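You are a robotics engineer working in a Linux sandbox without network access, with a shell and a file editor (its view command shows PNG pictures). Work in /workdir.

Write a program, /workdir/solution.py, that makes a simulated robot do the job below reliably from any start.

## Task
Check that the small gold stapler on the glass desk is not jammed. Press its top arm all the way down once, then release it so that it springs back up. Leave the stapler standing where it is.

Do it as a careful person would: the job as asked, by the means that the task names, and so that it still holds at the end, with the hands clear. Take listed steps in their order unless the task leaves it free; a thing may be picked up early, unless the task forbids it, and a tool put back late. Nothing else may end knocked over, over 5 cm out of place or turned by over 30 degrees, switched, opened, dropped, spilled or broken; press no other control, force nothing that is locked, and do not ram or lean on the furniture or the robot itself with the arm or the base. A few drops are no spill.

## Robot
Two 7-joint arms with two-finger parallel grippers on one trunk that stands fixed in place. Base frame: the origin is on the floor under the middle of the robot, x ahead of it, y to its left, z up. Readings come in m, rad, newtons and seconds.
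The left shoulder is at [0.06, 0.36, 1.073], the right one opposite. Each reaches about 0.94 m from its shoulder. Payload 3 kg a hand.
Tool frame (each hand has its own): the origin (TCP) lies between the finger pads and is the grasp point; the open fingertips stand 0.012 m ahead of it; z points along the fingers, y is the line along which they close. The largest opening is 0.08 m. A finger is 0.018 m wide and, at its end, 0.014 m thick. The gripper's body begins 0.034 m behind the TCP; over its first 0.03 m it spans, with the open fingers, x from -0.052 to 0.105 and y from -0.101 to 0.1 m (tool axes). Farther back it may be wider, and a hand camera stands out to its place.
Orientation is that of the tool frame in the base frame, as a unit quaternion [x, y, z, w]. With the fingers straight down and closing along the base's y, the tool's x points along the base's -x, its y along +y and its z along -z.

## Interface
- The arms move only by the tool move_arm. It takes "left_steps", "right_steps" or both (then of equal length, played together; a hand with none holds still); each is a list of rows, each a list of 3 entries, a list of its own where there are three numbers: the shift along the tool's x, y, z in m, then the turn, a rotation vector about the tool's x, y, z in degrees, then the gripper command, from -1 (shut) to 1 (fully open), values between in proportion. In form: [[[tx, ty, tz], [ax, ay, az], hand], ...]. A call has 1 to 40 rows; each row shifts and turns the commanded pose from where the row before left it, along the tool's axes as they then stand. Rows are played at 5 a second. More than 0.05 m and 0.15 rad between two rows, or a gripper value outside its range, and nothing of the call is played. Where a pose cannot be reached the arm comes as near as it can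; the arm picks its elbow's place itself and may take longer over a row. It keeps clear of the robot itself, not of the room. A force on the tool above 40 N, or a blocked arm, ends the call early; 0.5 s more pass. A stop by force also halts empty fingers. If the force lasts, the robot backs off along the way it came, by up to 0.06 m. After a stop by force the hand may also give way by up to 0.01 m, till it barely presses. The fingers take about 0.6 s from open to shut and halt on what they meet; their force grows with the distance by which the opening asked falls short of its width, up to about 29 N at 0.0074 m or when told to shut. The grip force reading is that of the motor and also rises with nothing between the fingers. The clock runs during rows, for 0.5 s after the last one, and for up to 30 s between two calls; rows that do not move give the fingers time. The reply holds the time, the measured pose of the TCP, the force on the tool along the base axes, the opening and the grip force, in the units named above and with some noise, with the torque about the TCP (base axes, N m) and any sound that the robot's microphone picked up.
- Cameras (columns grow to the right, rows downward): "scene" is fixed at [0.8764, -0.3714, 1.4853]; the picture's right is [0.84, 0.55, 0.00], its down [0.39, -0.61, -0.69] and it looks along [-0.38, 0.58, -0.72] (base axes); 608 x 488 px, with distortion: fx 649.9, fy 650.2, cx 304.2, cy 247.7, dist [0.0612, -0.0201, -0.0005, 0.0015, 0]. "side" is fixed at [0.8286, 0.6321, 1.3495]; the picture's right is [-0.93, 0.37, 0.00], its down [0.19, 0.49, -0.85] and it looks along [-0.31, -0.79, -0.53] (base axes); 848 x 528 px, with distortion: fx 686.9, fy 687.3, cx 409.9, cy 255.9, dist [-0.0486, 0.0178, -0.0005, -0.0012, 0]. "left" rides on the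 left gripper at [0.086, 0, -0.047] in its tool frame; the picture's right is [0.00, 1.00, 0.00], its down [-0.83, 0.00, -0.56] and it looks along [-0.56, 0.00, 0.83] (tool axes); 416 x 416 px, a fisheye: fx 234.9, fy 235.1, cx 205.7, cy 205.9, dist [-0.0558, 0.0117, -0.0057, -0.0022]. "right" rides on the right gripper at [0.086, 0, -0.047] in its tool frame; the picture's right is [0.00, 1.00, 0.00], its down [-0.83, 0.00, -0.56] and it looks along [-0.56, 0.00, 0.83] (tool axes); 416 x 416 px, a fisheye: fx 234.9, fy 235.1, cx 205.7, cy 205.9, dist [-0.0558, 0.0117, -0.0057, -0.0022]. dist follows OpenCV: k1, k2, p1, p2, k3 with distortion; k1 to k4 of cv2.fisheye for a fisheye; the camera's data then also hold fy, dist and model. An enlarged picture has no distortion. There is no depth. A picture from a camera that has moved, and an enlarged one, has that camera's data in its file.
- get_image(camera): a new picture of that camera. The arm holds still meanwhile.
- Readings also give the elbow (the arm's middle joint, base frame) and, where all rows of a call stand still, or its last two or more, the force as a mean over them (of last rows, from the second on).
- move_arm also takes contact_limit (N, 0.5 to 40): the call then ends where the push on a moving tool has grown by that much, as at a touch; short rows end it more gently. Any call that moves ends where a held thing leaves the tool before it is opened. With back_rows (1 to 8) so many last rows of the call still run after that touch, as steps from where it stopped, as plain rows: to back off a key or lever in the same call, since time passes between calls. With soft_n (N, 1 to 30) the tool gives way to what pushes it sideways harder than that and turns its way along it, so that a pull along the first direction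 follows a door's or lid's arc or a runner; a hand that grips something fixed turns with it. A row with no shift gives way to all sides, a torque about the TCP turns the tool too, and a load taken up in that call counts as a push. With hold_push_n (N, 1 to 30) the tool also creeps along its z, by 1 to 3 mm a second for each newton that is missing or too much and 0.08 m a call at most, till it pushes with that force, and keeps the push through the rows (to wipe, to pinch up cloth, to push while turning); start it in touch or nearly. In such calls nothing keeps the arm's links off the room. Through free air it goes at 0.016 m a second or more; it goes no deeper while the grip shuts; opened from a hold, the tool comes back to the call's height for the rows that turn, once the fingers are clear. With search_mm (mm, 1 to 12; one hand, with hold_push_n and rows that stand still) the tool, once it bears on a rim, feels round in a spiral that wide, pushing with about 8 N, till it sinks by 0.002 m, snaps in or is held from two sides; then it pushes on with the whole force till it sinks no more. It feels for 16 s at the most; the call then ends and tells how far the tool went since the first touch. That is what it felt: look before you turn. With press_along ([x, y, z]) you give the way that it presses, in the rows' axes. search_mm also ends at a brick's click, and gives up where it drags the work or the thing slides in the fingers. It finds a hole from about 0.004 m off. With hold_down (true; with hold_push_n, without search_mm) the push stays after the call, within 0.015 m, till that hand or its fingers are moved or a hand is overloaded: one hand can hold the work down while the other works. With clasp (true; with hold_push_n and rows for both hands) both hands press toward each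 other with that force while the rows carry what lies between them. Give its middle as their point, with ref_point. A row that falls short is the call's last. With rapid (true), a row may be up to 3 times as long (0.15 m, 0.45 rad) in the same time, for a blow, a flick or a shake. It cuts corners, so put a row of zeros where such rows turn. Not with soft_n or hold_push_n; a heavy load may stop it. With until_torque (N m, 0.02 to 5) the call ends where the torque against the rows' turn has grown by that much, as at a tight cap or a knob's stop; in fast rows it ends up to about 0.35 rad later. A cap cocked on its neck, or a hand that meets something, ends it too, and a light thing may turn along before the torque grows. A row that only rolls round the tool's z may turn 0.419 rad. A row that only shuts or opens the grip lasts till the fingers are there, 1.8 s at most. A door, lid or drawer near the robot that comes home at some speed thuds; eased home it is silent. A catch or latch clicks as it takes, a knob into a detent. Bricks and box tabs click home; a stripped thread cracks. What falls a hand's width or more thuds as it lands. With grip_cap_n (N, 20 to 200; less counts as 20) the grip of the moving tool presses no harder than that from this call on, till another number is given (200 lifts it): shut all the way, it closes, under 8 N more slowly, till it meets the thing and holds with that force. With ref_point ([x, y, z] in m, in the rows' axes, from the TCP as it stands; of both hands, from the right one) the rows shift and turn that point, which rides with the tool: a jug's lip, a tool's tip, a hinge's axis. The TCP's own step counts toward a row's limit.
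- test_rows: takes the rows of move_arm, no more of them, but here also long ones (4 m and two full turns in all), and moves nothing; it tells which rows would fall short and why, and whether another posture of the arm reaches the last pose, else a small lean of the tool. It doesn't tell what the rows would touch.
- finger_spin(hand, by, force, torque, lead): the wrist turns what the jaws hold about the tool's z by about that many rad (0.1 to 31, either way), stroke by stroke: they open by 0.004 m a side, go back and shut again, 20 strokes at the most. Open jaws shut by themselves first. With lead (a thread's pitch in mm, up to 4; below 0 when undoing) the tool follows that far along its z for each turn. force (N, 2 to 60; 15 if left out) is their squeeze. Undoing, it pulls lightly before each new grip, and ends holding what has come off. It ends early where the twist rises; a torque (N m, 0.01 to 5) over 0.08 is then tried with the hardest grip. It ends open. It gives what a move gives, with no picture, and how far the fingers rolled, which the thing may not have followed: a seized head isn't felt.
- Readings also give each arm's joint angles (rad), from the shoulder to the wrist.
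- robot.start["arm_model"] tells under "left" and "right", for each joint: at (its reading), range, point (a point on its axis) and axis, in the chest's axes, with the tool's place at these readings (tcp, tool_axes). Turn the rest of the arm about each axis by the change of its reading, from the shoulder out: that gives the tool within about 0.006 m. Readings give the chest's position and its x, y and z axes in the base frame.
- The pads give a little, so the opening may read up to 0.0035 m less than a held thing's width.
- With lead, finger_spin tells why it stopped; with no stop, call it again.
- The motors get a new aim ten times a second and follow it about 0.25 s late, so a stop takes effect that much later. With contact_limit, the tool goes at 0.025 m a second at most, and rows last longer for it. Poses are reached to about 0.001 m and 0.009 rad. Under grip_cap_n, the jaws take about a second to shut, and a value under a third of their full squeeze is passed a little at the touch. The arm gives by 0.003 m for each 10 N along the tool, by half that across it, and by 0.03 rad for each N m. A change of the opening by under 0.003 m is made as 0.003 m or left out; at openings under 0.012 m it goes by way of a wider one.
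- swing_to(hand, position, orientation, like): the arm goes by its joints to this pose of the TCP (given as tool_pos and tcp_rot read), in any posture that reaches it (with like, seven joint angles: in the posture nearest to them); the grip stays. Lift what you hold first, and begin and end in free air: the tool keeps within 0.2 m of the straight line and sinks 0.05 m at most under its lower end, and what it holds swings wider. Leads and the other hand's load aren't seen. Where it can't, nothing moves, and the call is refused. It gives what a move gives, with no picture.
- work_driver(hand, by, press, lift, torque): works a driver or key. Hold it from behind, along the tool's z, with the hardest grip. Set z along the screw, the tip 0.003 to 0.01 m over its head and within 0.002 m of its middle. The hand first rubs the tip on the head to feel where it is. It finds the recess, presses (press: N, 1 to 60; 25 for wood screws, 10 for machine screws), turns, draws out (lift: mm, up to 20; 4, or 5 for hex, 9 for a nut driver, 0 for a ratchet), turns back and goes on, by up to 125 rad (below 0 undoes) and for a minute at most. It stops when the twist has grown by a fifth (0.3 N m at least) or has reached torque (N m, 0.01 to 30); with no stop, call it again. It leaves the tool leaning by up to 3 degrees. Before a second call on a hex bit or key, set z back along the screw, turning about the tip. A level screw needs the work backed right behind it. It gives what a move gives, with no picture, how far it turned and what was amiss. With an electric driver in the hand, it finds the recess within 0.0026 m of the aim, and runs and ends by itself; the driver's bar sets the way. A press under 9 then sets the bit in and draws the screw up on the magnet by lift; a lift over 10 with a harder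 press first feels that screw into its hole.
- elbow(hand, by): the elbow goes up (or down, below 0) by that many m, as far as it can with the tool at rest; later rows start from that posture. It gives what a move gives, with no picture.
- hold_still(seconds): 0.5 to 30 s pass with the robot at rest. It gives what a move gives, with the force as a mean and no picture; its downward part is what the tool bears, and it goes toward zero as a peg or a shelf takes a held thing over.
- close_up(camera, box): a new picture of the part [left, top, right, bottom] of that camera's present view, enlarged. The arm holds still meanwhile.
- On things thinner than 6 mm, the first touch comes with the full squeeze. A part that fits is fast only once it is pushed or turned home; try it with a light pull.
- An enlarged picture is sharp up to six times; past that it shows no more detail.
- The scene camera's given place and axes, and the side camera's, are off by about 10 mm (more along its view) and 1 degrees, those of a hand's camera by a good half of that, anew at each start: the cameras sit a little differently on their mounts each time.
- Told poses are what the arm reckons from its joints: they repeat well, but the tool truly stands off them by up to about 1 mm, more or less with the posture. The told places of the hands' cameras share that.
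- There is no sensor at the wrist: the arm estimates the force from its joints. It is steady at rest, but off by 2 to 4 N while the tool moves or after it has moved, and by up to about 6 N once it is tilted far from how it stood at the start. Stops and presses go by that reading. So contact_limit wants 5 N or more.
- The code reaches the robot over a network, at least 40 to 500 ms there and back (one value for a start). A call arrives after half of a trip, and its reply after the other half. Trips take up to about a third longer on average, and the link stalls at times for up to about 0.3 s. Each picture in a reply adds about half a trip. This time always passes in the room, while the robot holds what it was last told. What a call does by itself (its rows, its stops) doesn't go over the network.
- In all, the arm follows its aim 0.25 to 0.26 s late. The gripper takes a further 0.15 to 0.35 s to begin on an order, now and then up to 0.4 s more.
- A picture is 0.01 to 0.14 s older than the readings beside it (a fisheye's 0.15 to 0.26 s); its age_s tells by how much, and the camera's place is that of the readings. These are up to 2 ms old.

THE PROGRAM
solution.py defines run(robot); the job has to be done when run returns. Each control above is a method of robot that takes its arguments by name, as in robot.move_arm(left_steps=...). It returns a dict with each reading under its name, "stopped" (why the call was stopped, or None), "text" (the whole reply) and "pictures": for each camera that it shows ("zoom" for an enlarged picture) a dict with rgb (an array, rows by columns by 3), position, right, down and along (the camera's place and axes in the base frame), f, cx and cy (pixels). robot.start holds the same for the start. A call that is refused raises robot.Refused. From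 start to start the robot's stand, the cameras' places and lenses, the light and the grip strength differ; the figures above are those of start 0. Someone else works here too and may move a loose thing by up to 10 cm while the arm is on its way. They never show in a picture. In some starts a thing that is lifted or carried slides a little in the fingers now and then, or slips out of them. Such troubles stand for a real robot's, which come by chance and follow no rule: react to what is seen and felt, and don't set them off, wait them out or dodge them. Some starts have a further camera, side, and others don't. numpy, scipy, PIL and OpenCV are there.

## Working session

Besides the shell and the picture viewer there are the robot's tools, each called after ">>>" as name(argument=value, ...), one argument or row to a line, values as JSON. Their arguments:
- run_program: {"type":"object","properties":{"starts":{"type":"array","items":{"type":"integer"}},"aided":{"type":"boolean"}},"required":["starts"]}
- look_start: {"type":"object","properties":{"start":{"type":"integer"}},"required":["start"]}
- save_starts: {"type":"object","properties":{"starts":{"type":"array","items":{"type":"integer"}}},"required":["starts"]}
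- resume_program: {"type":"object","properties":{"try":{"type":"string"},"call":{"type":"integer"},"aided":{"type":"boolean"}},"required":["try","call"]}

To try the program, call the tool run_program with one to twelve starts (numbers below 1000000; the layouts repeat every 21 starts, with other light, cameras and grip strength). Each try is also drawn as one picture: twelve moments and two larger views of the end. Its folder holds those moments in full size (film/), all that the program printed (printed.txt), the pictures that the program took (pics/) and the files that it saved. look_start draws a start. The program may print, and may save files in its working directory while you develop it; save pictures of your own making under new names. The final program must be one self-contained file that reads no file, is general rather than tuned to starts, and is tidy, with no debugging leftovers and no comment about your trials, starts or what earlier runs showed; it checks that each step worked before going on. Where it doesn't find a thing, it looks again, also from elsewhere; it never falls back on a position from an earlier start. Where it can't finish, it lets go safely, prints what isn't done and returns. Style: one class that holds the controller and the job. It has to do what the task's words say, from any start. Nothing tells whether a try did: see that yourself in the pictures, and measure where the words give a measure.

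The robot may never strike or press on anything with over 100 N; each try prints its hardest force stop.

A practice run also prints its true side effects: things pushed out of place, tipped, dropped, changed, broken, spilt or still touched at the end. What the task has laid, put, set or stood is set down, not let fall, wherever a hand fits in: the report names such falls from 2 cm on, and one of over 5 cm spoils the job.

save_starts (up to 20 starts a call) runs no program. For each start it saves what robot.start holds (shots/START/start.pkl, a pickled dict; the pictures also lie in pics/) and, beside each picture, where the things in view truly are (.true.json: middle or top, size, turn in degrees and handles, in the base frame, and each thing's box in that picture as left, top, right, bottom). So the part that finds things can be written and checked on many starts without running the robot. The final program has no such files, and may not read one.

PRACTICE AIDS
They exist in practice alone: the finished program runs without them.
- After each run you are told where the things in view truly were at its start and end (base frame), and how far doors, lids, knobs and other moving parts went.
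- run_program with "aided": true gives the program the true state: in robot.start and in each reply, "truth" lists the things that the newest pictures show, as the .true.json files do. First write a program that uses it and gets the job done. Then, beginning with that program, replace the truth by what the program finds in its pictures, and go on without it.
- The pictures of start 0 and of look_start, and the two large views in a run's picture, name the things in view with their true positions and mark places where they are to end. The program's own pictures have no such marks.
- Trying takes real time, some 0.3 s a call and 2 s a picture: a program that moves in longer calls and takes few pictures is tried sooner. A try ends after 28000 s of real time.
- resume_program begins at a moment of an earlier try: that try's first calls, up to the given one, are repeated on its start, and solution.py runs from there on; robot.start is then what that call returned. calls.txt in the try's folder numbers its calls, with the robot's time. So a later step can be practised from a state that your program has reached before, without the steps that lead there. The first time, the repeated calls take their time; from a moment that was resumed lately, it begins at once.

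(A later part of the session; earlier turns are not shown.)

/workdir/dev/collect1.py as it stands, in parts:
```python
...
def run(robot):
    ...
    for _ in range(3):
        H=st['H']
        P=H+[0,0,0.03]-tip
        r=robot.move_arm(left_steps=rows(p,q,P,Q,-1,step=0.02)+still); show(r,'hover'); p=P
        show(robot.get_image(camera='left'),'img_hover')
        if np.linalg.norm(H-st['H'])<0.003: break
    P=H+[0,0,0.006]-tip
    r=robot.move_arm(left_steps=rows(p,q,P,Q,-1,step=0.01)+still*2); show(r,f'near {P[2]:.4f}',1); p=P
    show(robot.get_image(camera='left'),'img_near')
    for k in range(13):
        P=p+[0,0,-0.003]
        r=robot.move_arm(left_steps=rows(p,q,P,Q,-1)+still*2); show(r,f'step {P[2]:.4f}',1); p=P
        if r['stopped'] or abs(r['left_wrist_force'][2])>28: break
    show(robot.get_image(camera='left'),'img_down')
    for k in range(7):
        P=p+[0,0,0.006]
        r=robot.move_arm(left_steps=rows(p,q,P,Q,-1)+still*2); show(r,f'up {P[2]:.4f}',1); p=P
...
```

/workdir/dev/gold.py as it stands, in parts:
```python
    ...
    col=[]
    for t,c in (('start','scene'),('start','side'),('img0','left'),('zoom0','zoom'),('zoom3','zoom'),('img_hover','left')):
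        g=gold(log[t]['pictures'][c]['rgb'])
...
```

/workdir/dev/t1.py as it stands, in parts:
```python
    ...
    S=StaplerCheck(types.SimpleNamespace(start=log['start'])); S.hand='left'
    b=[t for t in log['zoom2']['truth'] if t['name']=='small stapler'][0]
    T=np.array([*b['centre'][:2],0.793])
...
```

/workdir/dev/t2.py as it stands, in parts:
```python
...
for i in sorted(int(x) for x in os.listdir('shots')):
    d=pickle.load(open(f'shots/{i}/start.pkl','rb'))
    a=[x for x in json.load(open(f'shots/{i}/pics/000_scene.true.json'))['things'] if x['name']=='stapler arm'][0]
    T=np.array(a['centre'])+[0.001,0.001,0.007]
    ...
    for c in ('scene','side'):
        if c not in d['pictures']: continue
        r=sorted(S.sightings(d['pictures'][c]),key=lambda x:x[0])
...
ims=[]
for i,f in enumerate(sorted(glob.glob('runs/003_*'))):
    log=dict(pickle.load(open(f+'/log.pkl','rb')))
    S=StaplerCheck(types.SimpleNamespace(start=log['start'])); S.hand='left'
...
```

View /workdir/dev/m.png

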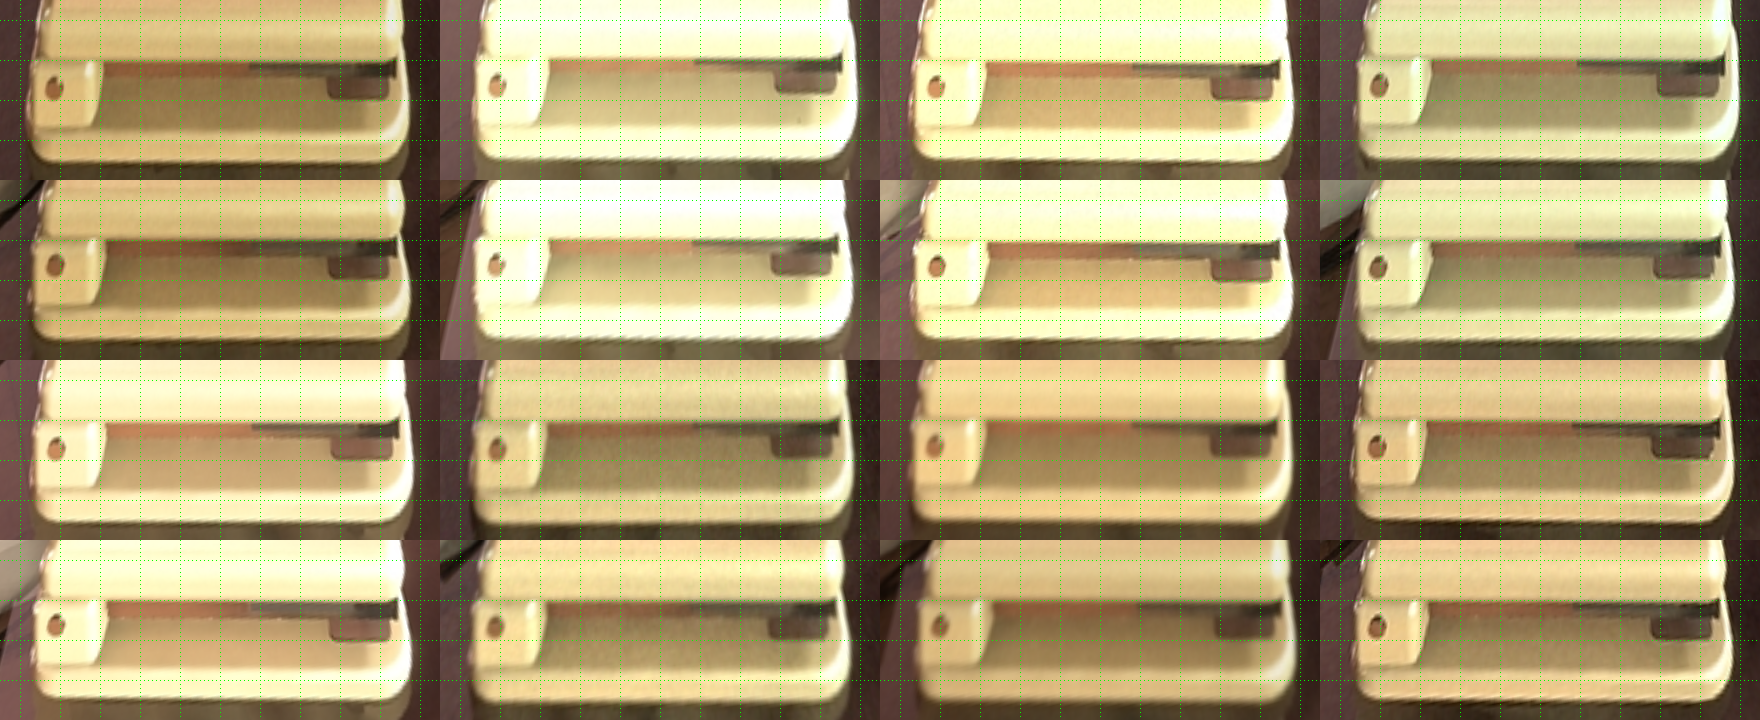

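```bash
cd /workdir; cat > solution.py <<'E'
"""Press the small gold stapler's top arm all the way down once and let it spring back.

A stapler pose is [x, y, z, yaw]: the middle of its top face and the heading of its nose.
The hand works with shut fingers, leaning away from its shoulder with its camera on top: that
gives the longest reach, and the camera looks almost straight down past the fingertips.
"""
import cv2
import numpy as np
from scipy.optimize import least_squares
from scipy.spatial.transform import Rotation

UP = np.array([0.0, 0.0, 1.0])


class StaplerCheck:
    """Finds the stapler, presses its nose to the stop, releases it and checks the result."""

    # The stapler, in m. Arm and base: half length, half width and radius of the corners.
    ARM = (0.0462, 0.0126, 0.0048)
    BASE = (0.0486, 0.0135, 0.0080)
    HEIGHT = 0.033
    PRESS_POINT = np.array([0.031, 0.0, 0.0])
    DESK_HEIGHTS = (0.60, 0.98)
    ROUGH_FIT = 0.0025      # the most by which an outline may differ to be worth a closer look
    GOOD_FIT = 0.0008       # and to count as the stapler

    # The hand, in its tool frame.
    CAMERA = np.array([0.086, 0.0, -0.047])
    TIP = np.array([-0.009, 0.0, 0.012])        # the lowest edge of the leaning fingers
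    WRIST = np.array([-0.088, 0.0, -0.207])
    FINGER_FACE = 0.009                         # x of the fingers' side that the camera sees
    FINGER = np.array([[8.3, 9.9], [13.1, 9.9], [13.1, -5.8], [14.6, -5.8], [22.0, -18.0],
                       [14.6, -18.0], [7.4, -5.8], [8.3, -5.8]]) / 1000     # its white part: y, z
    LOOK_LEAN = np.radians(42)
    SHUT = -1
    STILL = [[0, 0, 0], [0, 0, 0], SHUT]

    # The press, in m and N.
    HOVER = 0.015
    STEP = 0.003
    FULL_PUSH = 22.0
    MOST_PUSH = 32.0
    LEAST_TRAVEL = 0.0025
    MOST_TRAVEL = 0.013
    OVERDRIVE = 0.03        # how far under the top the arm may have to aim to push that hard
    ATTEMPTS = 6

    def __init__(self, robot):
        self.robot = robot
        self.state = robot.start
        self.hand = None
        self.shape = self.stapler_shape()
        self.mount_error = {"left": np.zeros(3), "right": np.zeros(3)}
        self.shoulder, self.span = {}, {}
        chest = np.array(robot.start["chest position"])
        for hand in ("left", "right"):
            joints = np.array(robot.start["arm_model"][hand]["point"])
            self.shoulder[hand] = chest + joints[1] @ np.array(robot.start["chest axes"])
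            self.span[hand] = np.linalg.norm(joints[[3, 4]] - joints[[1, 3]], axis=1).sum()

    # ---------------------------------------------------------------- the job

    def run(self):
        try:
            print(self.check_stapler())
        except (RuntimeError, self.robot.Refused) as trouble:
            print(f"Not done: {trouble}")
        try:
            self.withdraw()
        except (RuntimeError, self.robot.Refused) as trouble:
            print(f"The hand did not get all the way back: {trouble}")

    def check_stapler(self):
        pose, stiff_end = None, None
        for _ in range(self.ATTEMPTS):
            pose = self.locate(pose)
            if stiff_end is not None and np.cos(pose[3] - stiff_end) > 0:
                pose[3] += np.pi
            if not self.hover_over(pose):
                continue
            outcome, travel, push = self.press_and_release()
            if outcome == "missed":
                continue
            if outcome == "stiff" and stiff_end is None:
                stiff_end = pose[3]
                continue
            if outcome == "stiff":
                raise RuntimeError("the stapler is jammed: neither end of its arm goes down")
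            if outcome != "sprang back":
                raise RuntimeError(f"the stapler's arm went down {travel * 1000:.1f} mm, {outcome}")
            moved = self.check_standing(pose)
            return (f"Done: the arm went down {travel * 1000:.1f} mm to its stop under {push:.0f} N "
                    f"and sprang back. The stapler is not jammed and stands within "
                    f"{moved * 1000:.1f} mm of where it was.")
        raise RuntimeError("the fingertip could not be set on the stapler's arm")

    def locate(self, last_seen):
        """The stapler's pose, on which a look from the side and one from above agree."""
        for guess in self.guesses(last_seen):
            for _ in range(4):
                self.take_hand(self.hand_for(guess))
                side, nose_known = self.look_from_side(guess)
                if side is None:
                    break
                guess = side
                if not nose_known:
                    continue
                top = self.look_from_above(side)
                if top is None:
                    continue
                guess = top
                agree = np.linalg.norm(top[:3] - side[:3]) < 0.035 and np.cos(top[3] - side[3]) > 0.9
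                if agree and self.hand_for(top) == self.hand:
                    return top
        raise RuntimeError("the stapler was not found")

    def guesses(self, last_seen):
        """Places worth a close look: from the fixed cameras, then from a sweep of each hand."""
        if last_seen is not None:
            yield last_seen
        fixed = [name for name in self.robot.start["pictures"] if name not in self.shoulder]
        seen = [s for name in fixed for s in self.sightings(self.picture(name), self.ROUGH_FIT)]
        yield from self.distinct(seen)[:2]
        for hand, inward in (("left", -1), ("right", 1)):
            for heading in np.radians([25 * inward, 0]):
                self.take_hand(hand)
                home = np.array(self.robot.start[f"{hand}_tool_pos"])
                home[2] = max(home[2], self.shoulder[hand][2] - 0.05)
                self.travel(home, self.leaning(heading, np.radians(60)))
                yield from self.distinct(self.sightings(self.picture(hand), self.ROUGH_FIT))[:1]

    def look_from_side(self, guess):
        """Look into the gap under the arm. Returns the pose, and whether its nose was told."""
        normal = np.array([-np.sin(guess[3]), np.cos(guess[3]), 0])
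        normal *= 1 if normal @ (self.shoulder[self.hand] - guess[:3]) > 0 else -1
        height = max(0.25, self.shoulder[self.hand][2] - guess[2])
        self.bring(self.CAMERA, guess[:3] + height * (UP + 0.8 * normal), self.LOOK_LEAN)
        view = self.picture(self.hand)
        pose = self.stapler_in(view)
        if pose is None:
            return None, False
        darker = self.darker_end(view, pose)
        if darker < 0:
            pose[3] += np.pi
        return pose, abs(darker) > 0.1

    def look_from_above(self, guess):
        """The exact pose, its nose the way of the guess, or None."""
        heading = self.heading(guess[:3])
        half_depth = self.BASE[0] * abs(np.cos(guess[3] - heading)) + self.BASE[1]
        back = half_depth * np.array([np.cos(heading), np.sin(heading), 0])
        self.bring(self.CAMERA, guess[:3] + 0.17 * UP - back, self.LOOK_LEAN)
        view = self.picture(self.hand)
        if not self.calibrate(view):
            return None
        pose = self.stapler_in(self.corrected(view))
        if pose is not None and np.cos(pose[3] - guess[3]) < 0:
            pose[3] += np.pi
        return pose

    def hover_over(self, pose):
        """Bring the fingertip just over the nose. True if the stapler is still under it."""
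        point = self.place(pose, self.PRESS_POINT)
        lean, slack = self.press_lean(self.hand, point)
        if slack < -0.01:
            raise RuntimeError("the stapler is out of reach")
        self.bring(self.TIP, point + 0.06 * UP, lean)
        rotation = self.leaning(self.heading(point), lean)
        target = point + self.HOVER * UP - rotation.apply(self.TIP)
        self.play(self.rows_to(target, rotation, 0.005) + [self.STILL] * 3, contact_limit=10)
        there = not self.state["stopped"] and np.linalg.norm(self.tool()[0] - target) < 0.004
        if there and self.still_at(self.corrected(self.picture(self.hand)), pose):
            return True
        self.rise(0.06)
        return False

    def press_and_release(self):
        """Push straight down in small steps till the tip sinks no more, then lift it again.

        The robot's arm is springy, so the tip lags behind its aim in step with the push.
        Returns what happened, how far the stapler's arm went down and the hardest push.
        """
        rotation = self.tool()[1]
        down = rotation.inv().apply(-self.STEP * UP)
        top, idle = self.tool()[0][2], self.upward_force()
        sunk, touch, push = [0.0], None, 0.0
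        at_stop = False
        while not at_stop and push < self.MOST_PUSH:
            self.play([[down.tolist(), [0, 0, 0], self.SHUT]] + [self.STILL] * 2)
            sunk.append(top - self.tool()[0][2])
            push = self.upward_force() - idle
            lag = self.STEP * (len(sunk) - 1) - sunk[-1]
            if touch is None and lag > 0.0015:
                touch = len(sunk) - 1
            if self.state["stopped"] or sunk[-1] > self.HOVER + self.MOST_TRAVEL or lag > 0.04:
                break
            at_stop = push > self.FULL_PUSH and len(sunk) > 2 and sunk[-1] - sunk[-3] < 0.0007

        travel = sunk[-1] - sunk[touch] if touch else 0.0
        if not touch or push < self.FULL_PUSH / 2:
            outcome = "missed"
        elif travel < self.LEAST_TRAVEL:
            outcome = "stiff"
        elif not at_stop:
            outcome = "but came to no firm stop"
        else:
            # Back at the aim just after the touch, only a sprung arm holds the tip as high as then.
            steps = len(sunk) - 2 - touch
            self.play([[(-down).tolist(), [0, 0, 0], self.SHUT]] * steps + [self.STILL] * 2)
            followed = top - self.tool()[0][2] - sunk[touch + 1] < 0.001
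            outcome = "sprang back" if followed else "but did not spring back"
        self.rise(0.08, rotation)
        return outcome, travel, push

    def check_standing(self, pose):
        """Look again after the press. Returns how far the stapler has shifted."""
        for _ in range(2):
            after = self.look_from_above(pose)
            if after is None:
                self.look_from_side(pose)
                continue
            moved = np.linalg.norm(after[:2] - pose[:2])
            if moved > 0.03 or abs(after[2] - pose[2]) > 0.008 or np.cos(after[3] - pose[3]) < 0.94:
                raise RuntimeError("the stapler was pressed, but no longer stands as it did")
            return moved
        raise RuntimeError("the stapler was pressed, but could not be seen standing afterwards")

    # ---------------------------------------------------------------- moving

    def tool(self):
        return (np.array(self.state[f"{self.hand}_tool_pos"]),
                Rotation.from_quat(self.state[f"{self.hand}_tcp_rot"]))

    def upward_force(self):
        return self.state.get(f"{self.hand}_mean force", self.state[f"{self.hand}_wrist_force"])[2]

    def heading(self, point, hand=None):
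        away = point - self.shoulder[hand or self.hand]
        return np.arctan2(away[1], away[0])

    @staticmethod
    def leaning(heading, lean):
        """The tool tipped from straight down toward the heading, with its camera on top."""
        return Rotation.from_euler("xyz", [np.pi, -lean, heading])

    def press_lean(self, hand, point):
        """The least lean that presses this point with reach to spare, and that spare reach."""
        options = []
        for lean in np.radians(np.arange(36, 55, 2)):
            rotation = self.leaning(self.heading(point, hand), lean)
            wrist = point - self.OVERDRIVE * UP + rotation.apply(self.WRIST - self.TIP)
            options.append((lean, self.span[hand] - np.linalg.norm(wrist - self.shoulder[hand])))
        return max(options, key=lambda option: min(option[1], 0.012))

    def hand_for(self, pose):
        """The hand that reaches the stapler best; one at work goes on unless it is clearly worse."""
        point = self.place(pose, self.PRESS_POINT) if self.hand else pose[:3]
        if self.hand and self.press_lean(self.hand, point)[1] > 0.005:
            return self.hand
        return min(self.shoulder, key=lambda hand: np.linalg.norm(point - self.shoulder[hand])
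                   - 0.01 * (hand == self.hand))

    def play(self, rows, **options):
        self.state = self.robot.move_arm(**{f"{self.hand}_steps": rows}, **options)

    def rows_to(self, position, rotation, step):
        """Rows for a straight move with an even turn."""
        here, facing = self.tool()
        turn = (facing.inv() * rotation).as_rotvec()
        count = int(max(np.linalg.norm(position - here) / step, np.linalg.norm(turn) / 0.1)) + 1
        rows = []
        for k in range(count):
            axes = facing * Rotation.from_rotvec(turn * k / count)
            rows.append([axes.inv().apply((position - here) / count).tolist(),
                         np.degrees(turn / count).tolist(), self.SHUT])
        return rows

    def play_freely(self, rows):
        """Rows through free air, where a stop means that something is in the way."""
        for first in range(0, len(rows), 39):
            self.play(rows[first:first + 39] + [self.STILL])
            if self.state["stopped"]:
                raise RuntimeError(f"the arm was stopped on its way ({self.state['stopped']})")

    def travel(self, position, rotation):
        self.play_freely(self.rows_to(position, rotation, 0.025))

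    def bring(self, part, point, lean):
        """Bring a part of the leaning hand, given in its tool frame, to a point."""
        rotation = self.leaning(self.heading(point), lean)
        self.travel(point - rotation.apply(part), rotation)

    def rise(self, height, rotation=None):
        """Straight up, so that nothing under the fingertip is dragged along."""
        count = int(height / 0.008) + 1
        rotation = self.tool()[1] if rotation is None else rotation
        shift = rotation.inv().apply(UP * height / count)
        self.play_freely([[shift.tolist(), [0, 0, 0], self.SHUT]] * count)

    def take_hand(self, hand):
        """Work with this hand from now on: shut it and roll its camera to the far side."""
        if hand == self.hand:
            return
        self.withdraw()
        self.hand = hand
        model = self.robot.start["arm_model"][hand]
        way = np.sign(np.dot(model["axis"][6], model["tool_axes"][2]))
        roll = way * np.degrees(-np.pi - self.state[f"{hand}_joint angles"][6])
        count = int(abs(roll) / 18) + 1
        self.play_freely([[[0, 0, 0], [0, 0, float(roll / count)], self.SHUT]] * count)

    def withdraw(self):
        """Take the working hand up and back to where it began."""
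        if self.hand is None:
            return
        home = np.array(self.robot.start[f"{self.hand}_tool_pos"])
        below = min(home[2] - self.tool()[0][2], 0.08)
        if below > 0.01:
            self.rise(below)
        self.travel(home, self.leaning(self.heading(home), 0))

    # ---------------------------------------------------------------- cameras

    def picture(self, camera):
        return self.robot.get_image(camera=camera)["pictures"][camera]

    @staticmethod
    def axes(view):
        return np.array([view["right"], view["down"], view["along"]])

    @staticmethod
    def lens(view):
        matrix = np.array([[view["f"], 0, view["cx"]],
                           [0, view.get("fy", view["f"]), view["cy"]], [0, 0, 1]], float)
        return matrix, np.asarray(view.get("dist", np.zeros(5)), float)

    def project(self, view, points):
        """The pixels of base-frame points."""
        local = (np.reshape(points, (-1, 3)) - view["position"]) @ self.axes(view).T
        model = cv2.fisheye if view.get("model") == "fisheye" else cv2
        pixels = model.projectPoints(local[:, None], np.zeros(3), np.zeros(3), *self.lens(view))[0]
        return pixels[:, 0]

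    def rays(self, view, pixels):
        """Base-frame unit rays through pixels."""
        model = cv2.fisheye if view.get("model") == "fisheye" else cv2
        flat = model.undistortPoints(np.asarray(pixels, float)[:, None], *self.lens(view))[:, 0]
        rays = np.column_stack([flat, np.ones(len(flat))]) @ self.axes(view)
        return rays / np.linalg.norm(rays, axis=1, keepdims=True)

    def sample(self, view, image, grid):
        """The image's values at a grid (rows by columns by 3) of base-frame points."""
        pixels = self.project(view, grid).reshape(*grid.shape[:2], 2).astype(np.float32)
        return cv2.remap(image, pixels, None, cv2.INTER_LINEAR, borderMode=cv2.BORDER_REPLICATE)

    def cover(self, view, points):
        """The mask of what the hull of base-frame points covers in a view."""
        hull = cv2.convexHull(np.round(self.project(view, points)).astype(np.int32))
        return cv2.fillConvexPoly(np.zeros(view["rgb"].shape[:2], np.uint8), hull, 1)

    def corrected(self, view):
        """A view of the hand's camera with the measured error of its mount taken out."""
        shift = self.tool()[1].apply(self.mount_error[self.hand])
        return dict(view, position=np.asarray(view["position"]) + shift)

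    def calibrate(self, view):
        """Measure how the hand's camera sits on its mount from how it sees the shut fingers."""
        grain, margin = 0.00025, 0.022
        ys, zs = np.arange(-0.026, 0.026, grain), np.arange(-0.018, 0.014, grain)
        pattern = np.zeros((len(zs), len(ys)), np.uint8)
        for side in (-1, 1):
            corners = (self.FINGER * [side, 1] - [ys[0], zs[0]]) / grain
            cv2.fillPoly(pattern, [np.round(corners * 16).astype(np.int32)], 255, cv2.LINE_AA, 4)
        near = (cv2.dilate(pattern, np.ones((17, 17), np.uint8)) > 0).astype(np.float32)
        pattern = cv2.GaussianBlur(pattern.astype(np.float32), (0, 0), 1.5)

        y, z = np.meshgrid(np.arange(ys[0] - margin, ys[-1] + margin, grain),
                           np.arange(zs[0] - margin, zs[-1] + margin, grain))
        blue = np.sqrt(view["rgb"][:, :, 2].astype(np.float32))
        position, rotation = self.tool()
        best, error = 0.0, None
        for dx in np.arange(-margin, margin, 0.001):
            face = np.dstack([np.full_like(y, self.FINGER_FACE - dx), y, z])
            flat = self.sample(view, blue, position + face @ rotation.as_matrix().T)
            match = cv2.matchTemplate(flat, pattern, cv2.TM_CCOEFF_NORMED, mask=near)
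            _, score, _, (column, row) = cv2.minMaxLoc(np.nan_to_num(match, posinf=0, neginf=0))
            if score > best:
                best, error = score, np.array([dx, margin - column * grain, margin - row * grain])
        if best < 0.6:
            return False
        self.mount_error[self.hand] = error
        return True

    # ---------------------------------------------------------------- seeing the stapler

    def stapler_shape(self):
        """Points on the rounded corners of the arm and of the base, which span its outline."""
        around = np.linspace(0, np.pi / 2, 5)
        a, e = (g.ravel() for g in np.meshgrid(around, np.radians([-45, 0, 30, 60, 90])))
        length, width, r = self.ARM
        corner = [np.column_stack([length - r + r * np.cos(a) * np.cos(e),
                                   width - r + r * np.sin(a) * np.cos(e), r * np.sin(e) - r])]
        length, width, r = self.BASE
        for rise in (0.001, 0.005):
            corner.append(np.column_stack([length - r + r * np.cos(around),
                                           width - r + r * np.sin(around),
                                           np.full(len(around), rise - self.HEIGHT)]))
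        return np.vstack([np.vstack(corner) * [u, w, 1] for u in (-1, 1) for w in (-1, 1)])

    @staticmethod
    def place(pose, points):
        """Points of the stapler's own frame (x toward the nose) in the base frame."""
        c, s = np.cos(pose[3]), np.sin(pose[3])
        return np.asarray(points) @ np.array([[c, s, 0], [-s, c, 0], [0, 0, 1]]) + pose[:3]

    @staticmethod
    def goldness(view):
        """High on yellow; about zero on grey, white and the brown of wood."""
        r, g, b = cv2.split(cv2.GaussianBlur(view["rgb"].astype(np.float32), (0, 0), 1.0))
        gold = np.minimum(r, g) - b - 0.6 * np.abs(r - g)
        return gold - np.median(gold)

    def gold_patches(self, view):
        """Masks of the larger gold patches of a view."""
        gold = self.goldness(view)
        for level in (9, 14, 22):
            mask = cv2.morphologyEx((gold > level).astype(np.uint8), cv2.MORPH_CLOSE,
                                    np.ones((5, 5), np.uint8))
            _, labels, stats, _ = cv2.connectedComponentsWithStats(mask)
            for label in 1 + np.argsort(-stats[1:, cv2.CC_STAT_AREA])[:10]:
                patch = labels == label
                if patch.sum() > 80 and np.percentile(gold[patch], 75) > 14:
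                    yield patch.astype(np.uint8)

    @staticmethod
    def outlines(view, patch):
        """Outlines of the bright thing at a patch, without its dim mirror image in the glass.

        Glare on the top outshines the sides, so a low threshold is offered beside the even one.
        """
        hull = cv2.convexHull(cv2.findNonZero(patch))
        left, top, width, height = cv2.boundingRect(hull)
        rim = 2 + max(width, height) // 16
        left, top = max(left - 2 * rim, 0), max(top - 2 * rim, 0)
        crop = np.s_[top:top + height + 4 * rim, left:left + width + 4 * rim]
        green = view["rgb"][crop][:, :, 1].astype(np.float32)
        inside = cv2.fillConvexPoly(np.zeros(green.shape, np.uint8), hull - [left, top], 1)
        away = cv2.distanceTransform(1 - inside, cv2.DIST_L2, 3)
        if not (away > rim).any():
            return
        lit, ground = np.percentile(green[patch[crop] > 0], 65), np.median(green[away > rim])
        if lit < ground + 25:
            return
        fine = 3
        green, away = (cv2.resize(image, None, fx=fine, fy=fine) for image in (green, away))
        for share in (0.5, 0.3):
            bright = (green > ground + share * (lit - ground)) & (away <= rim)
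            _, labels, stats, _ = cv2.connectedComponentsWithStats(bright.astype(np.uint8))
            areas = stats[1:, cv2.CC_STAT_AREA]
            body = np.isin(labels, 1 + np.flatnonzero(areas > 0.08 * areas.max(initial=0)))
            if body.sum() > 40 * fine ** 2:
                corners = cv2.convexHull(cv2.findNonZero(body.astype(np.uint8)))[:, 0]
                yield (corners + 0.5) / fine - 0.5 + [left, top]

    def fit(self, view, outline):
        """The misfit in m and the pose at which the stapler best shows this outline."""
        rays = self.rays(view, outline)
        middle = rays.max(0) + rays.min(0)
        middle /= np.linalg.norm(middle)
        if not (rays @ middle).min() > 0.8:
            return np.inf, None
        angles = np.linspace(0, 2 * np.pi, 48, endpoint=False)
        across = np.linalg.svd(middle[None])[2][1:].T @ [np.cos(angles), np.sin(angles)]

        def extents(directions):
            return (directions @ across / (directions @ middle)[:, None]).max(0)

        seen = extents(rays)
        distance = self.BASE[0] / seen.max()

        def misfit(pose):
            return (extents(self.place(pose, self.shape) - view["position"]) - seen) * distance

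        start = view["position"] + middle * distance + UP * self.HEIGHT / 2
        best = min((least_squares(misfit, [*start, yaw], loss="soft_l1", f_scale=0.001,
                                  x_scale=[1, 1, 1, 20], max_nfev=25)
                    for yaw in np.arange(4) * np.pi / 4), key=lambda result: result.cost)
        return np.abs(best.fun).mean(), best.x

    def sightings(self, view, tolerance):
        """(misfit, pose) of the gold things in a view that have the stapler's shape."""
        fits = [self.fit(view, outline) for patch in self.gold_patches(view)
                for outline in self.outlines(view, patch)]
        return [(misfit, pose) for misfit, pose in fits if misfit < tolerance
                and self.DESK_HEIGHTS[0] < pose[2] - self.HEIGHT < self.DESK_HEIGHTS[1]
                and min(np.linalg.norm(pose[:3] - s) for s in self.shoulder.values()) < 1.1]

    @staticmethod
    def distinct(sightings):
        """The poses of the best sightings, the best first and one for each place."""
        poses = []
        for _, pose in sorted(sightings, key=lambda sighting: sighting[0]):
            if all(np.linalg.norm(pose[:3] - other[:3]) > 0.1 for other in poses):
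                poses.append(pose)
        return poses

    def stapler_in(self, view):
        return next(iter(self.distinct(self.sightings(view, self.GOOD_FIT))), None)

    def darker_end(self, view, pose):
        """Above 0 if the end that the pose calls the nose is the darker one under the arm.

        The nose has the dark magazine and anvil there, the other end the gold hinge block.
        Gives 0 if the view does not look into that gap.
        """
        sight = view["position"] - pose[:3]
        sideways = sight @ [-np.sin(pose[3]), np.cos(pose[3]), 0]
        if abs(sideways) < 0.6 * sight[2]:
            return 0.0
        pixels = self.project(view, self.place(pose, self.shape))
        size = np.array(view["rgb"].shape[1::-1])
        half = min(0.7 * np.ptp(pixels, axis=0).max(), size.min() / 2)
        centre = np.clip(pixels.mean(0), half, size - half)
        box = [int(v) for v in (*(centre - half), *(centre + half))]
        zoom = self.robot.close_up(camera=self.hand, box=box)["pictures"]["zoom"]
        u, z = np.meshgrid(np.linspace(0.030, 0.042, 13), np.linspace(-0.018, -0.011, 8))
        w = np.full_like(u, np.sign(sideways) * self.ARM[1])
        green = zoom["rgb"][:, :, 1].astype(np.float32)
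        nose, tail = (self.sample(zoom, green, self.place(pose, np.dstack([end * u, w, z]))).mean()
                      for end in (1, -1))
        return (tail - nose) / (tail + nose + 1)

    def still_at(self, view, pose):
        """Whether the gold that shows beside the fingers fits this pose better than shifted ones."""
        position, rotation = self.tool()
        corners = np.vstack([self.FINGER, [[0.04, -0.034]]])
        fingers = [[self.FINGER_FACE, side * y, z] for y, z in corners for side in (-1, 1)]
        hidden = cv2.dilate(self.cover(view, position + rotation.apply(fingers)), np.ones((7, 7)))
        body = self.place(pose, self.shape)
        region = cv2.dilate(self.cover(view, body), np.ones((41, 41))) > hidden
        gold = self.goldness(view)[region]
        shifts = [(0, 0), (0.01, 0), (-0.01, 0), (0, 0.007), (0, -0.007)]
        scores = []
        for along, across in shifts:
            shifted = self.place(pose, self.shape + [along, across, 0])
            scores.append(np.corrcoef(gold, self.cover(view, shifted)[region])[0, 1])
        return scores[0] > 0.5 and np.argmax(scores) == 0


def run(robot):
    StaplerCheck(robot).run()
E
cat > dev/t3.py <<'E'
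import pickle, sys, cv2, numpy as np, glob, json, time, types, os
sys.path.insert(0,'.')
from solution import *
np.set_printoptions(precision=0,suppress=True,linewidth=200)
for i in sorted(int(x) for x in os.listdir('shots')):
    d=pickle.load(open(f'shots/{i}/start.pkl','rb'))
    a=[x for x in json.load(open(f'shots/{i}/pics/000_scene.true.json'))['things'] if x['name']=='stapler arm'][0]
    T=np.array(a['centre'])+[0.001,0.001,0.007]
    S=StaplerCheck(types.SimpleNamespace(start=d)); print(i,end=' ')
    for c in ('scene','side'):
        if c not in d['pictures']: continue
        r=S.sightings(d['pictures'][c],S.ROUGH_FIT); m={id(p):m for m,p in r}
        print('|',' '.join(f"{(p[:3]-T)*1000} m{m[id(p)]*1000:.1f}" for p in S.distinct(r)[:2]),end=' ')
    print()
for i,f in enumerate(sorted(glob.glob('runs/003_*'))):
    L=pickle.load(open(f+'/log.pkl','rb')); log=dict(L)
    S=StaplerCheck(types.SimpleNamespace(start=log['start'])); S.hand='left'
    b=[t for t in log['zoom2']['truth'] if t['name']=='small stapler'][0]; T=np.array([*b['centre'][:2],0.793])
    S.state=log['go3']; v=log['img3']['pictures']['left']; S.calibrate(v); p=S.stapler_in(S.corrected(v))
    print(f,(p[:3]-T)*1000,end=' ')
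    for k in (0,1):
        S.robot.close_up=lambda **a: log[f'zoom{k}']; v=log[f'img{k}']['pictures']['left']; q=S.stapler_in(v)
        if np.sin(q[3])>0: q[3]+=np.pi
        print('dark %.2f'%S.darker_end(v,q),end=' ')
    for t in ('img_hover','img_near'):
        j=[n for n,_ in L].index(t); S.state=L[j-1][1]; v=S.corrected(L[j][1]['pictures']['left'])
        print(''.join('Y' if S.still_at(v,np.r_[S.place(p,[0,s,0]),p[3]]) else '.' for s in np.arange(-0.012,0.0121,0.001)),''.join('Y' if S.still_at(v,np.r_[S.place(p,[s,0,0]),p[3]]) else '.' for s in np.arange(-0.012,0.0121,0.002)),end=' ')
    print(np.degrees(S.press_lean('left',S.place(np.r_[T,np.radians(-120)],S.PRESS_POINT))[0]).round(),S.press_lean('left',S.place(np.r_[T,np.radians(-120)],S.PRESS_POINT))[1].round(3))
print(S.leaning(-0.39,np.radians(42)).as_quat().round(3).tolist(), S.shoulder['left'].tolist(), S.span)
E
python3 dev/t3.py
```

```text
0 | [-24. -13. -24.] m0.2 [  -2.  543. -160.] m2.0 | [-13.  44.  57.] m1.3 [-10. -39. -32.] m1.4 
1 | [ -16.  -68. -103.] m1.1 | [-5. -8.  5.] m0.2 [ 43. 594. -96.] m1.9 
2 | [  8. -11. -11.] m0.2 [  35.  624. -155.] m1.5 | [-7.  1. -8.] m0.4 
3 | [  1.   2. -21.] m0.3 | [ -27.  -60. -102.] m1.0 
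4 | [ 2.  6. -5.] m0.3 | [  3.   1. -13.] m0.7 
5 | [-6. -6.  4.] m0.5 | [-12. -21. -23.] m1.3 
6 | [ -4.   5. -18.] m0.2 | [  2. -14. -26.] m0.9 
7 | [-57. -42. -82.] m1.3 | [-16.  -0.  -1.] m0.3 
8 | [  5. -20.  -6.] m0.3 | [  5. -13. -25.] m1.1 
9 | [-13.   7.   7.] m0.2 | [  8. -12.  -2.] m1.3 [ 40. 118. 146.] m2.0 
10 | [  6. -21.  -8.] m1.6 | [ 1.  5. -8.] m0.3 
11 | [11. -7. -1.] m0.5 | [-14.  -1.  -5.] m0.2 [ -24. -139.   91.] m1.1 
12 | [-11. -43. -62.] m1.5 | [-12. -10.  -7.] m0.3 
13 | [  2. 106. 134.] m1.1 [-35. -52. -70.] m1.4 | [-3.  5.  6.] m0.2 [ 20. -70.  84.] m1.4 
14 | [-5. 13.  9.] m0.2 [  49.  635. -156.] m1.7 | [ 2. -9. -3.] m0.6 
15 | [2. 3. 0.] m0.3 [ 50. 261. 193.] m1.7 | [-10.  -8. -11.] m0.5 
16 | [ 5. -4.  2.] m0.2 [ 35. -87.  73.] m2.1 | [56. 65. 88.] m1.5 [-30. -33. -36.] m1.6 
17 | [-55. -75. -70.] m1.2 | [-24.  14. -32.] m0.4 
18 | [-21.  18.  -0.] m0.2 | [-21.  -9. -55.] m0.6 
19 | [ 18. -16.   3.] m0.7 | [  6. -25. -19.] m1.8 
runs/003_start0 [-1.  1. -2.] dark 0.41 dark 0.41 ...........YYYYYYY....... ...YYYYY..... .........YYYYYYY......... ....YYYYY.... 36.0 0.052
runs/003_start1 [-1. -1. -1.] dark 0.34 dark 0.36 ..........YYYYYYY........ ...YYYYY..... .........YYYYYYY......... ....YYYYY.... 36.0 0.025
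runs/003_start3 [ 1. -1. -0.] dark 0.40 dark 0.40 ...........YYYYYYY....... ....YYYYY.... ..........YYYYYYY........ ....YYYYY.... 36.0 0.052
runs/003_start4 [-0.  0. -1.] dark 0.42 dark 0.43 ...........YYYYYYY....... ....YYYYY.... .........YYYYYYYY........ ....YYYYY.... 36.0 0.025
runs/003_start5 [-1. -2.  0.] dark 0.42 dark 0.43 ..........YYYYYYY........ ...YYYYY..... .........YYYYYYY......... ...YYYYY..... 40.0 0.013
runs/003_start6 [-1. -0. -1.] dark 0.45 dark 0.46 ..........YYYYYYY........ ...YYYYY..... .........YYYYYYY......... ....YYYYY.... 36.0 0.052
runs/003_start7 [ 0. -0.  0.] dark 0.45 dark 0.46 ..........YYYYYYY........ ...YYYYY..... .........YYYYYYY......... ...YYYYY..... 36.0 0.025
runs/003_start8 [-0. -1.  0.] dark 0.44 dark 0.49 ..........YYYYYYY........ ...YYYYY..... .........YYYYYYY......... ...YYYYY..... 40.0 0.013
[0.916, -0.181, 0.352, 0.069] [0.060172, 0.359888, 1.0727] {'left': np.float64(0.7193178711662451), 'right': np.float64(0.7193061795141118)}
```

>>> run_program(
  starts=[9,10,17,20,21,22],
)

```text
start 9: the program ran to its end; ended at 46 s after 30 calls; force stops 0; side effects: none; picture: runs/005_start9/film.png
truly, at the start (base frame, m): stapler arm middle [0.889, 0.099, 0.786], turned to -0.0 degrees (shut 0.0, open 5.0); mouse mat middle [0.908, 0.473, 0.761], turned -90.0 degrees
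truly, at the end (base frame, m): stapler arm middle [0.89, 0.099, 0.786], turned to -0.0 degrees (shut 0.0, open 5.0); mouse mat middle [0.908, 0.473, 0.761], turned -90.0 degrees
truly, parts that move: stapler arm turns from 0 (shut) to 5 (open) degrees: -0 at the start, -0 to 4.6 on the way, -0 at the end; microphone plug release tab slides from 0 (shut) to 2 (open) mm: -0 at the start, -0 to -0 on the way, -0 at the end; microphone arm turns from 0 (shut) to 120 (open) degrees: 0 at the start, 0 to 0 on the way, 0 at the end; record button slides from 0 (shut) to 2 (open) mm: -0 at the start, -0 to -0 on the way, -0 at the end; level fader slides from 0 (shut) to 100 (open) mm: 8 at the start, 8 to 8 on the way, 8 at the end; phones knob turns from 0 (shut) to 270 (open) degrees: 90 at the start, 90 to 90 on the way, 90 at the end; phone side button slides from 0 (shut) to 1 (open) mm: -0 at the start, -0 to -0 on the way, -0 at the end; mouse menu button slides from 0 (shut) to 1 (open) mm: -0 at the start, -0 to -0 on the way, -0 at the end
Done: the arm went down 5.5 mm to its stop under 23 N and sprang back. The stapler is not jammed and stands within 0.8 mm of where it was.

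start 10: the program ran to its end; ended at 47 s after 31 calls; force stops 0; side effects: none; picture: runs/005_start10/film.png
truly, at the start (base frame, m): stapler arm middle [0.889, 0.049, 0.786], turned to -0.0 degrees (shut 0.0, open 5.0)
truly, at the end (base frame, m): stapler arm middle [0.89, 0.049, 0.786], turned to -0.0 degrees (shut 0.0, open 5.0)
truly, parts that move: stapler arm turns from 0 (shut) to 5 (open) degrees: -0 at the start, -0 to 4.6 on the way, -0 at the end; microphone plug release tab slides from 0 (shut) to 2 (open) mm: -0 at the start, -0 to -0 on the way, -0 at the end; microphone arm turns from 0 (shut) to 120 (open) degrees: 0 at the start, 0 to 0 on the way, 0 at the end; record button slides from 0 (shut) to 2 (open) mm: -0 at the start, -0 to -0 on the way, -0 at the end; level fader slides from 0 (shut) to 100 (open) mm: 8 at the start, 8 to 8 on the way, 8 at the end; phones knob turns from 0 (shut) to 270 (open) degrees: 90 at the start, 90 to 90 on the way, 90 at the end; phone side button slides from 0 (shut) to 1 (open) mm: -0 at the start, -0 to -0 on the way, -0 at the end; mouse menu button slides from 0 (shut) to 1 (open) mm: -0 at the start, -0 to -0 on the way, -0 at the end
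Done: the arm went down 6.1 mm to its stop under 22 N and sprang back. The stapler is not jammed and stands within 0.4 mm of where it was.

start 17: the program ran to its end; ended at 48 s after 31 calls; force stops 0; side effects: none; picture: runs/005_start17/film.png
truly, at the start (base frame, m): stapler arm middle [0.889, 0.049, 0.786], turned to -0.0 degrees (shut 0.0, open 5.0)
truly, at the end (base frame, m): stapler arm middle [0.889, 0.048, 0.786], turned to -0.0 degrees (shut 0.0, open 5.0)
truly, parts that move: stapler arm turns from 0 (shut) to 5 (open) degrees: -0 at the start, -0 to 4.6 on the way, -0 at the end; microphone plug release tab slides from 0 (shut) to 2 (open) mm: -0 at the start, -0 to -0 on the way, -0 at the end; microphone arm turns from 0 (shut) to 120 (open) degrees: 0 at the start, 0 to 0 on the way, 0 at the end; next button slides from 0 (shut) to 2 (open) mm: -0 at the start, -0 to -0 on the way, -0 at the end; record button slides from 0 (shut) to 2 (open) mm: -0 at the start, -0 to -0 on the way, -0 at the end; back button slides from 0 (shut) to 2 (open) mm: -0 at the start, -0 to -0 on the way, -0 at the end; level fader slides from 0 (shut) to 100 (open) mm: 8 at the start, 8 to 8 on the way, 8 at the end; phones knob turns from 0 (shut) to 270 (open) degrees: 90 at the start, 90 to 90 on the way, 90 at the end
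Done: the arm went down 6.0 mm to its stop under 25 N and sprang back. The stapler is not jammed and stands within 0.7 mm of where it was.

start 20: the program ran to its end; ended at 49 s after 30 calls; force stops 0; side effects: none; picture: runs/005_start20/film.png
truly, at the start (base frame, m): stapler arm middle [0.889, 0.049, 0.786], turned to -0.0 degrees (shut 0.0, open 5.0); mouse mat middle [0.908, 0.423, 0.761], turned -90.0 degrees; computer mouse middle [0.913, 0.491, 0.783], turned -93.0 degrees
truly, at the end (base frame, m): stapler arm middle [0.89, 0.049, 0.786], turned to -0.0 degrees (shut 0.0, open 5.0); mouse mat middle [0.908, 0.423, 0.761], turned -90.0 degrees; computer mouse middle [0.913, 0.491, 0.783], turned -93.0 degrees
truly, parts that move: stapler arm turns from 0 (shut) to 5 (open) degrees: -0 at the start, -0 to 4.6 on the way, -0 at the end; microphone plug release tab slides from 0 (shut) to 2 (open) mm: -0 at the start, -0 to -0 on the way, -0 at the end; microphone arm turns from 0 (shut) to 120 (open) degrees: 0 at the start, 0 to 0 on the way, 0 at the end; record button slides from 0 (shut) to 2 (open) mm: -0 at the start, -0 to -0 on the way, -0 at the end; level fader slides from 0 (shut) to 100 (open) mm: 8 at the start, 8 to 8 on the way, 8 at the end; phones knob turns from 0 (shut) to 270 (open) degrees: 90 at the start, 90 to 90 on the way, 90 at the end; phone side button slides from 0 (shut) to 1 (open) mm: -0 at the start, -0 to -0 on the way, -0 at the end; mouse menu button slides from 0 (shut) to 1 (open) mm: -0 at the start, -0 to -0 on the way, -0 at the end
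Done: the arm went down 5.2 mm to its stop under 23 N and sprang back. The stapler is not jammed and stands within 0.3 mm of where it was.

start 21: the program ran to its end; ended at 54 s after 31 calls; force stops 0; side effects: none; picture: runs/005_start21/film.png
truly, at the start (base frame, m): stapler arm middle [0.839, 0.049, 0.786], turned to -0.0 degrees (shut 0.0, open 5.0); mouse mat middle [0.858, 0.423, 0.761], turned -89.0 degrees; computer mouse middle [0.862, 0.491, 0.783], turned -93.0 degrees
truly, at the end (base frame, m): stapler arm middle [0.84, 0.049, 0.786], turned to -0.0 degrees (shut 0.0, open 5.0); mouse mat middle [0.858, 0.423, 0.761], turned -89.0 degrees; computer mouse middle [0.862, 0.491, 0.783], turned -93.0 degrees
truly, parts that move: stapler arm turns from 0 (shut) to 5 (open) degrees: -0 at the start, -0 to 4.6 on the way, -0 at the end; microphone plug release tab slides from 0 (shut) to 2 (open) mm: -0 at the start, -0 to -0 on the way, -0 at the end; mouse menu button slides from 0 (shut) to 1 (open) mm: -0 at the start, -0 to -0 on the way, -0 at the end; microphone arm turns from 0 (shut) to 120 (open) degrees: 0 at the start, 0 to 0 on the way, 0 at the end; level fader slides from 0 (shut) to 100 (open) mm: 8 at the start, 8 to 8 on the way, 8 at the end; phones knob turns from 0 (shut) to 270 (open) degrees: 90 at the start, 90 to 90 on the way, 90 at the end; phone side button slides from 0 (shut) to 1 (open) mm: -0 at the start, -0 to -0 on the way, -0 at the end; pan knob turns from 0 (shut) to 270 (open) degrees: 135 at the start, 135 to 135 on the way, 135 at the end
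Done: the arm went down 6.0 mm to its stop under 26 N and sprang back. The stapler is not jammed and stands within 0.9 mm of where it was.

start 22: the program ran to its end; ended at 48 s after 30 calls; force stops 0; side effects: none; picture: runs/005_start22/film.png
truly, at the start (base frame, m): stapler arm middle [0.889, 0.099, 0.786], turned to -0.0 degrees (shut 0.0, open 5.0)
truly, at the end (base frame, m): stapler arm middle [0.89, 0.099, 0.786], turned to -0.0 degrees (shut 0.0, open 5.0)
truly, parts that move: stapler arm turns from 0 (shut) to 5 (open) degrees: -0 at the start, -0 to 4.6 on the way, -0 at the end; microphone plug release tab slides from 0 (shut) to 2 (open) mm: -0 at the start, -0 to -0 on the way, -0 at the end; microphone arm turns from 0 (shut) to 120 (open) degrees: 0 at the start, 0 to 0 on the way, 0 at the end; record button slides from 0 (shut) to 2 (open) mm: -0 at the start, -0 to -0 on the way, -0 at the end; level fader slides from 0 (shut) to 100 (open) mm: 8 at the start, 8 to 8 on the way, 8 at the end; phones knob turns from 0 (shut) to 270 (open) degrees: 90 at the start, 90 to 90 on the way, 90 at the end; phone side button slides from 0 (shut) to 1 (open) mm: -0 at the start, -0 to -0 on the way, -0 at the end; pan knob turns from 0 (shut) to 270 (open) degrees: 135 at the start, 135 to 135 on the way, 135 at the end
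Done: the arm went down 6.0 mm to its stop under 22 N and sprang back. The stapler is not jammed and stands within 0.9 mm of where it was.
```

View /workdir/runs/005_start17/film.png

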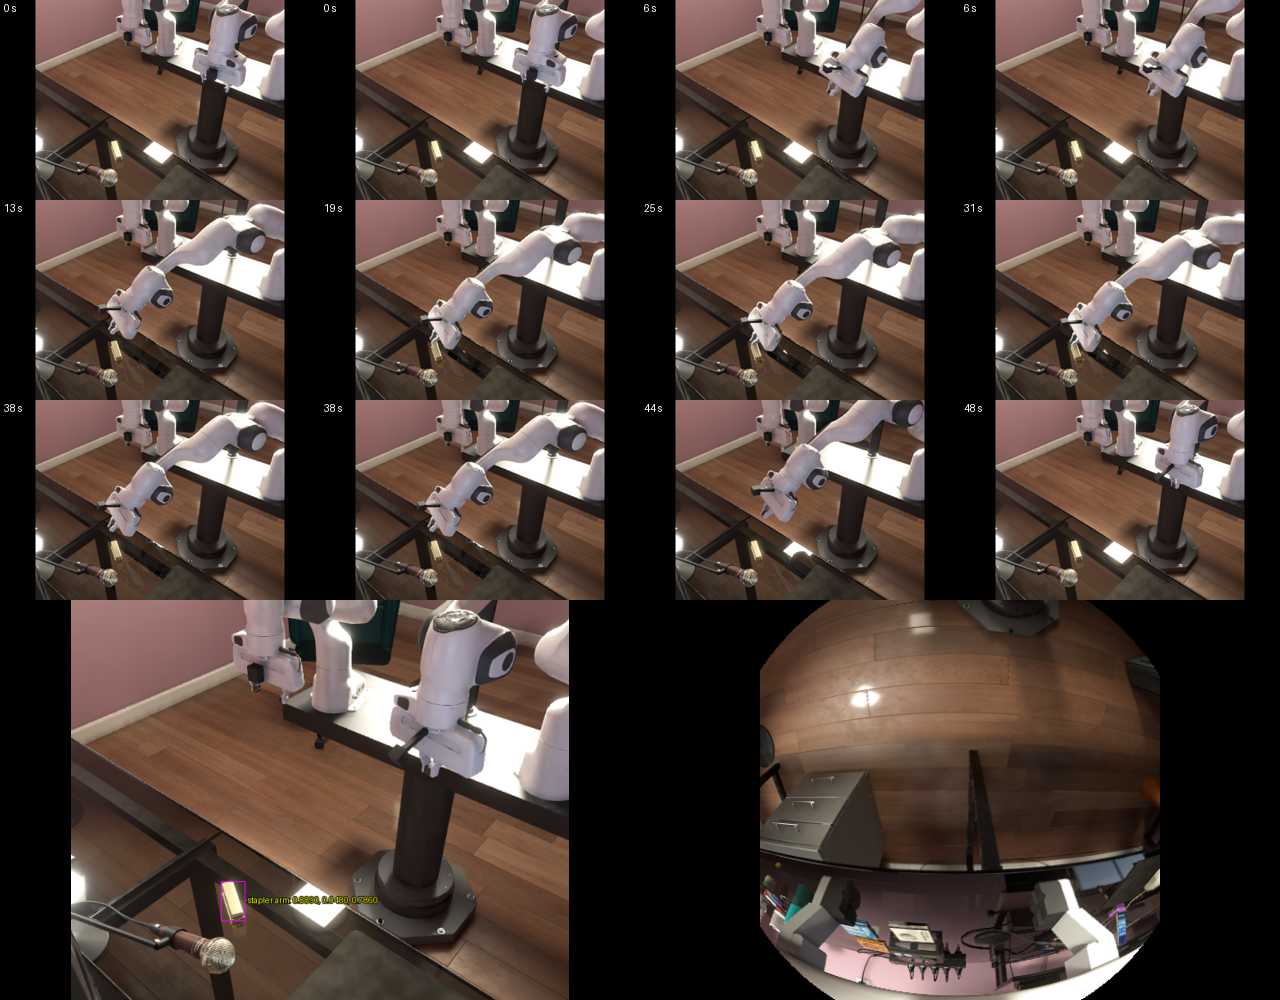

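```bash
cd /workdir; cp solution.py dev/v1.py; cut -c1-220 runs/005_start17/calls.txt; ls runs/005_start17/pics | grep png | tr '\n' ' '
```

```text
1 0.1 s get_image
2 0.6 s get_image
3 4.0 s move_arm
4 6.4 s move_arm
5 6.5 s get_image
6 6.9 s close_up
7 10.1 s move_arm
8 10.2 s get_image
9 13.4 s move_arm
10 16.4 s move_arm
11 16.4 s get_image
12 17.6 s move_arm
13 18.8 s move_arm
14 20.0 s move_arm
15 21.1 s move_arm
16 22.3 s move_arm
17 23.5 s move_arm
18 24.7 s move_arm
19 25.8 s move_arm
20 27.0 s move_arm
21 28.2 s move_arm
22 29.3 s move_arm
23 30.5 s move_arm
24 31.7 s move_arm
25 32.9 s move_arm
26 35.2 s move_arm
27 38.2 s move_arm
28 39.6 s move_arm
29 39.6 s get_image
30 44.2 s move_arm
31 47.9 s move_arm
000_left.png 000_right.png 000_scene.png 000_side.png 001_scene.png 002_side.png 006_left.png 007_zoom.png 009_left.png 013_left.png 035_left.png 
```

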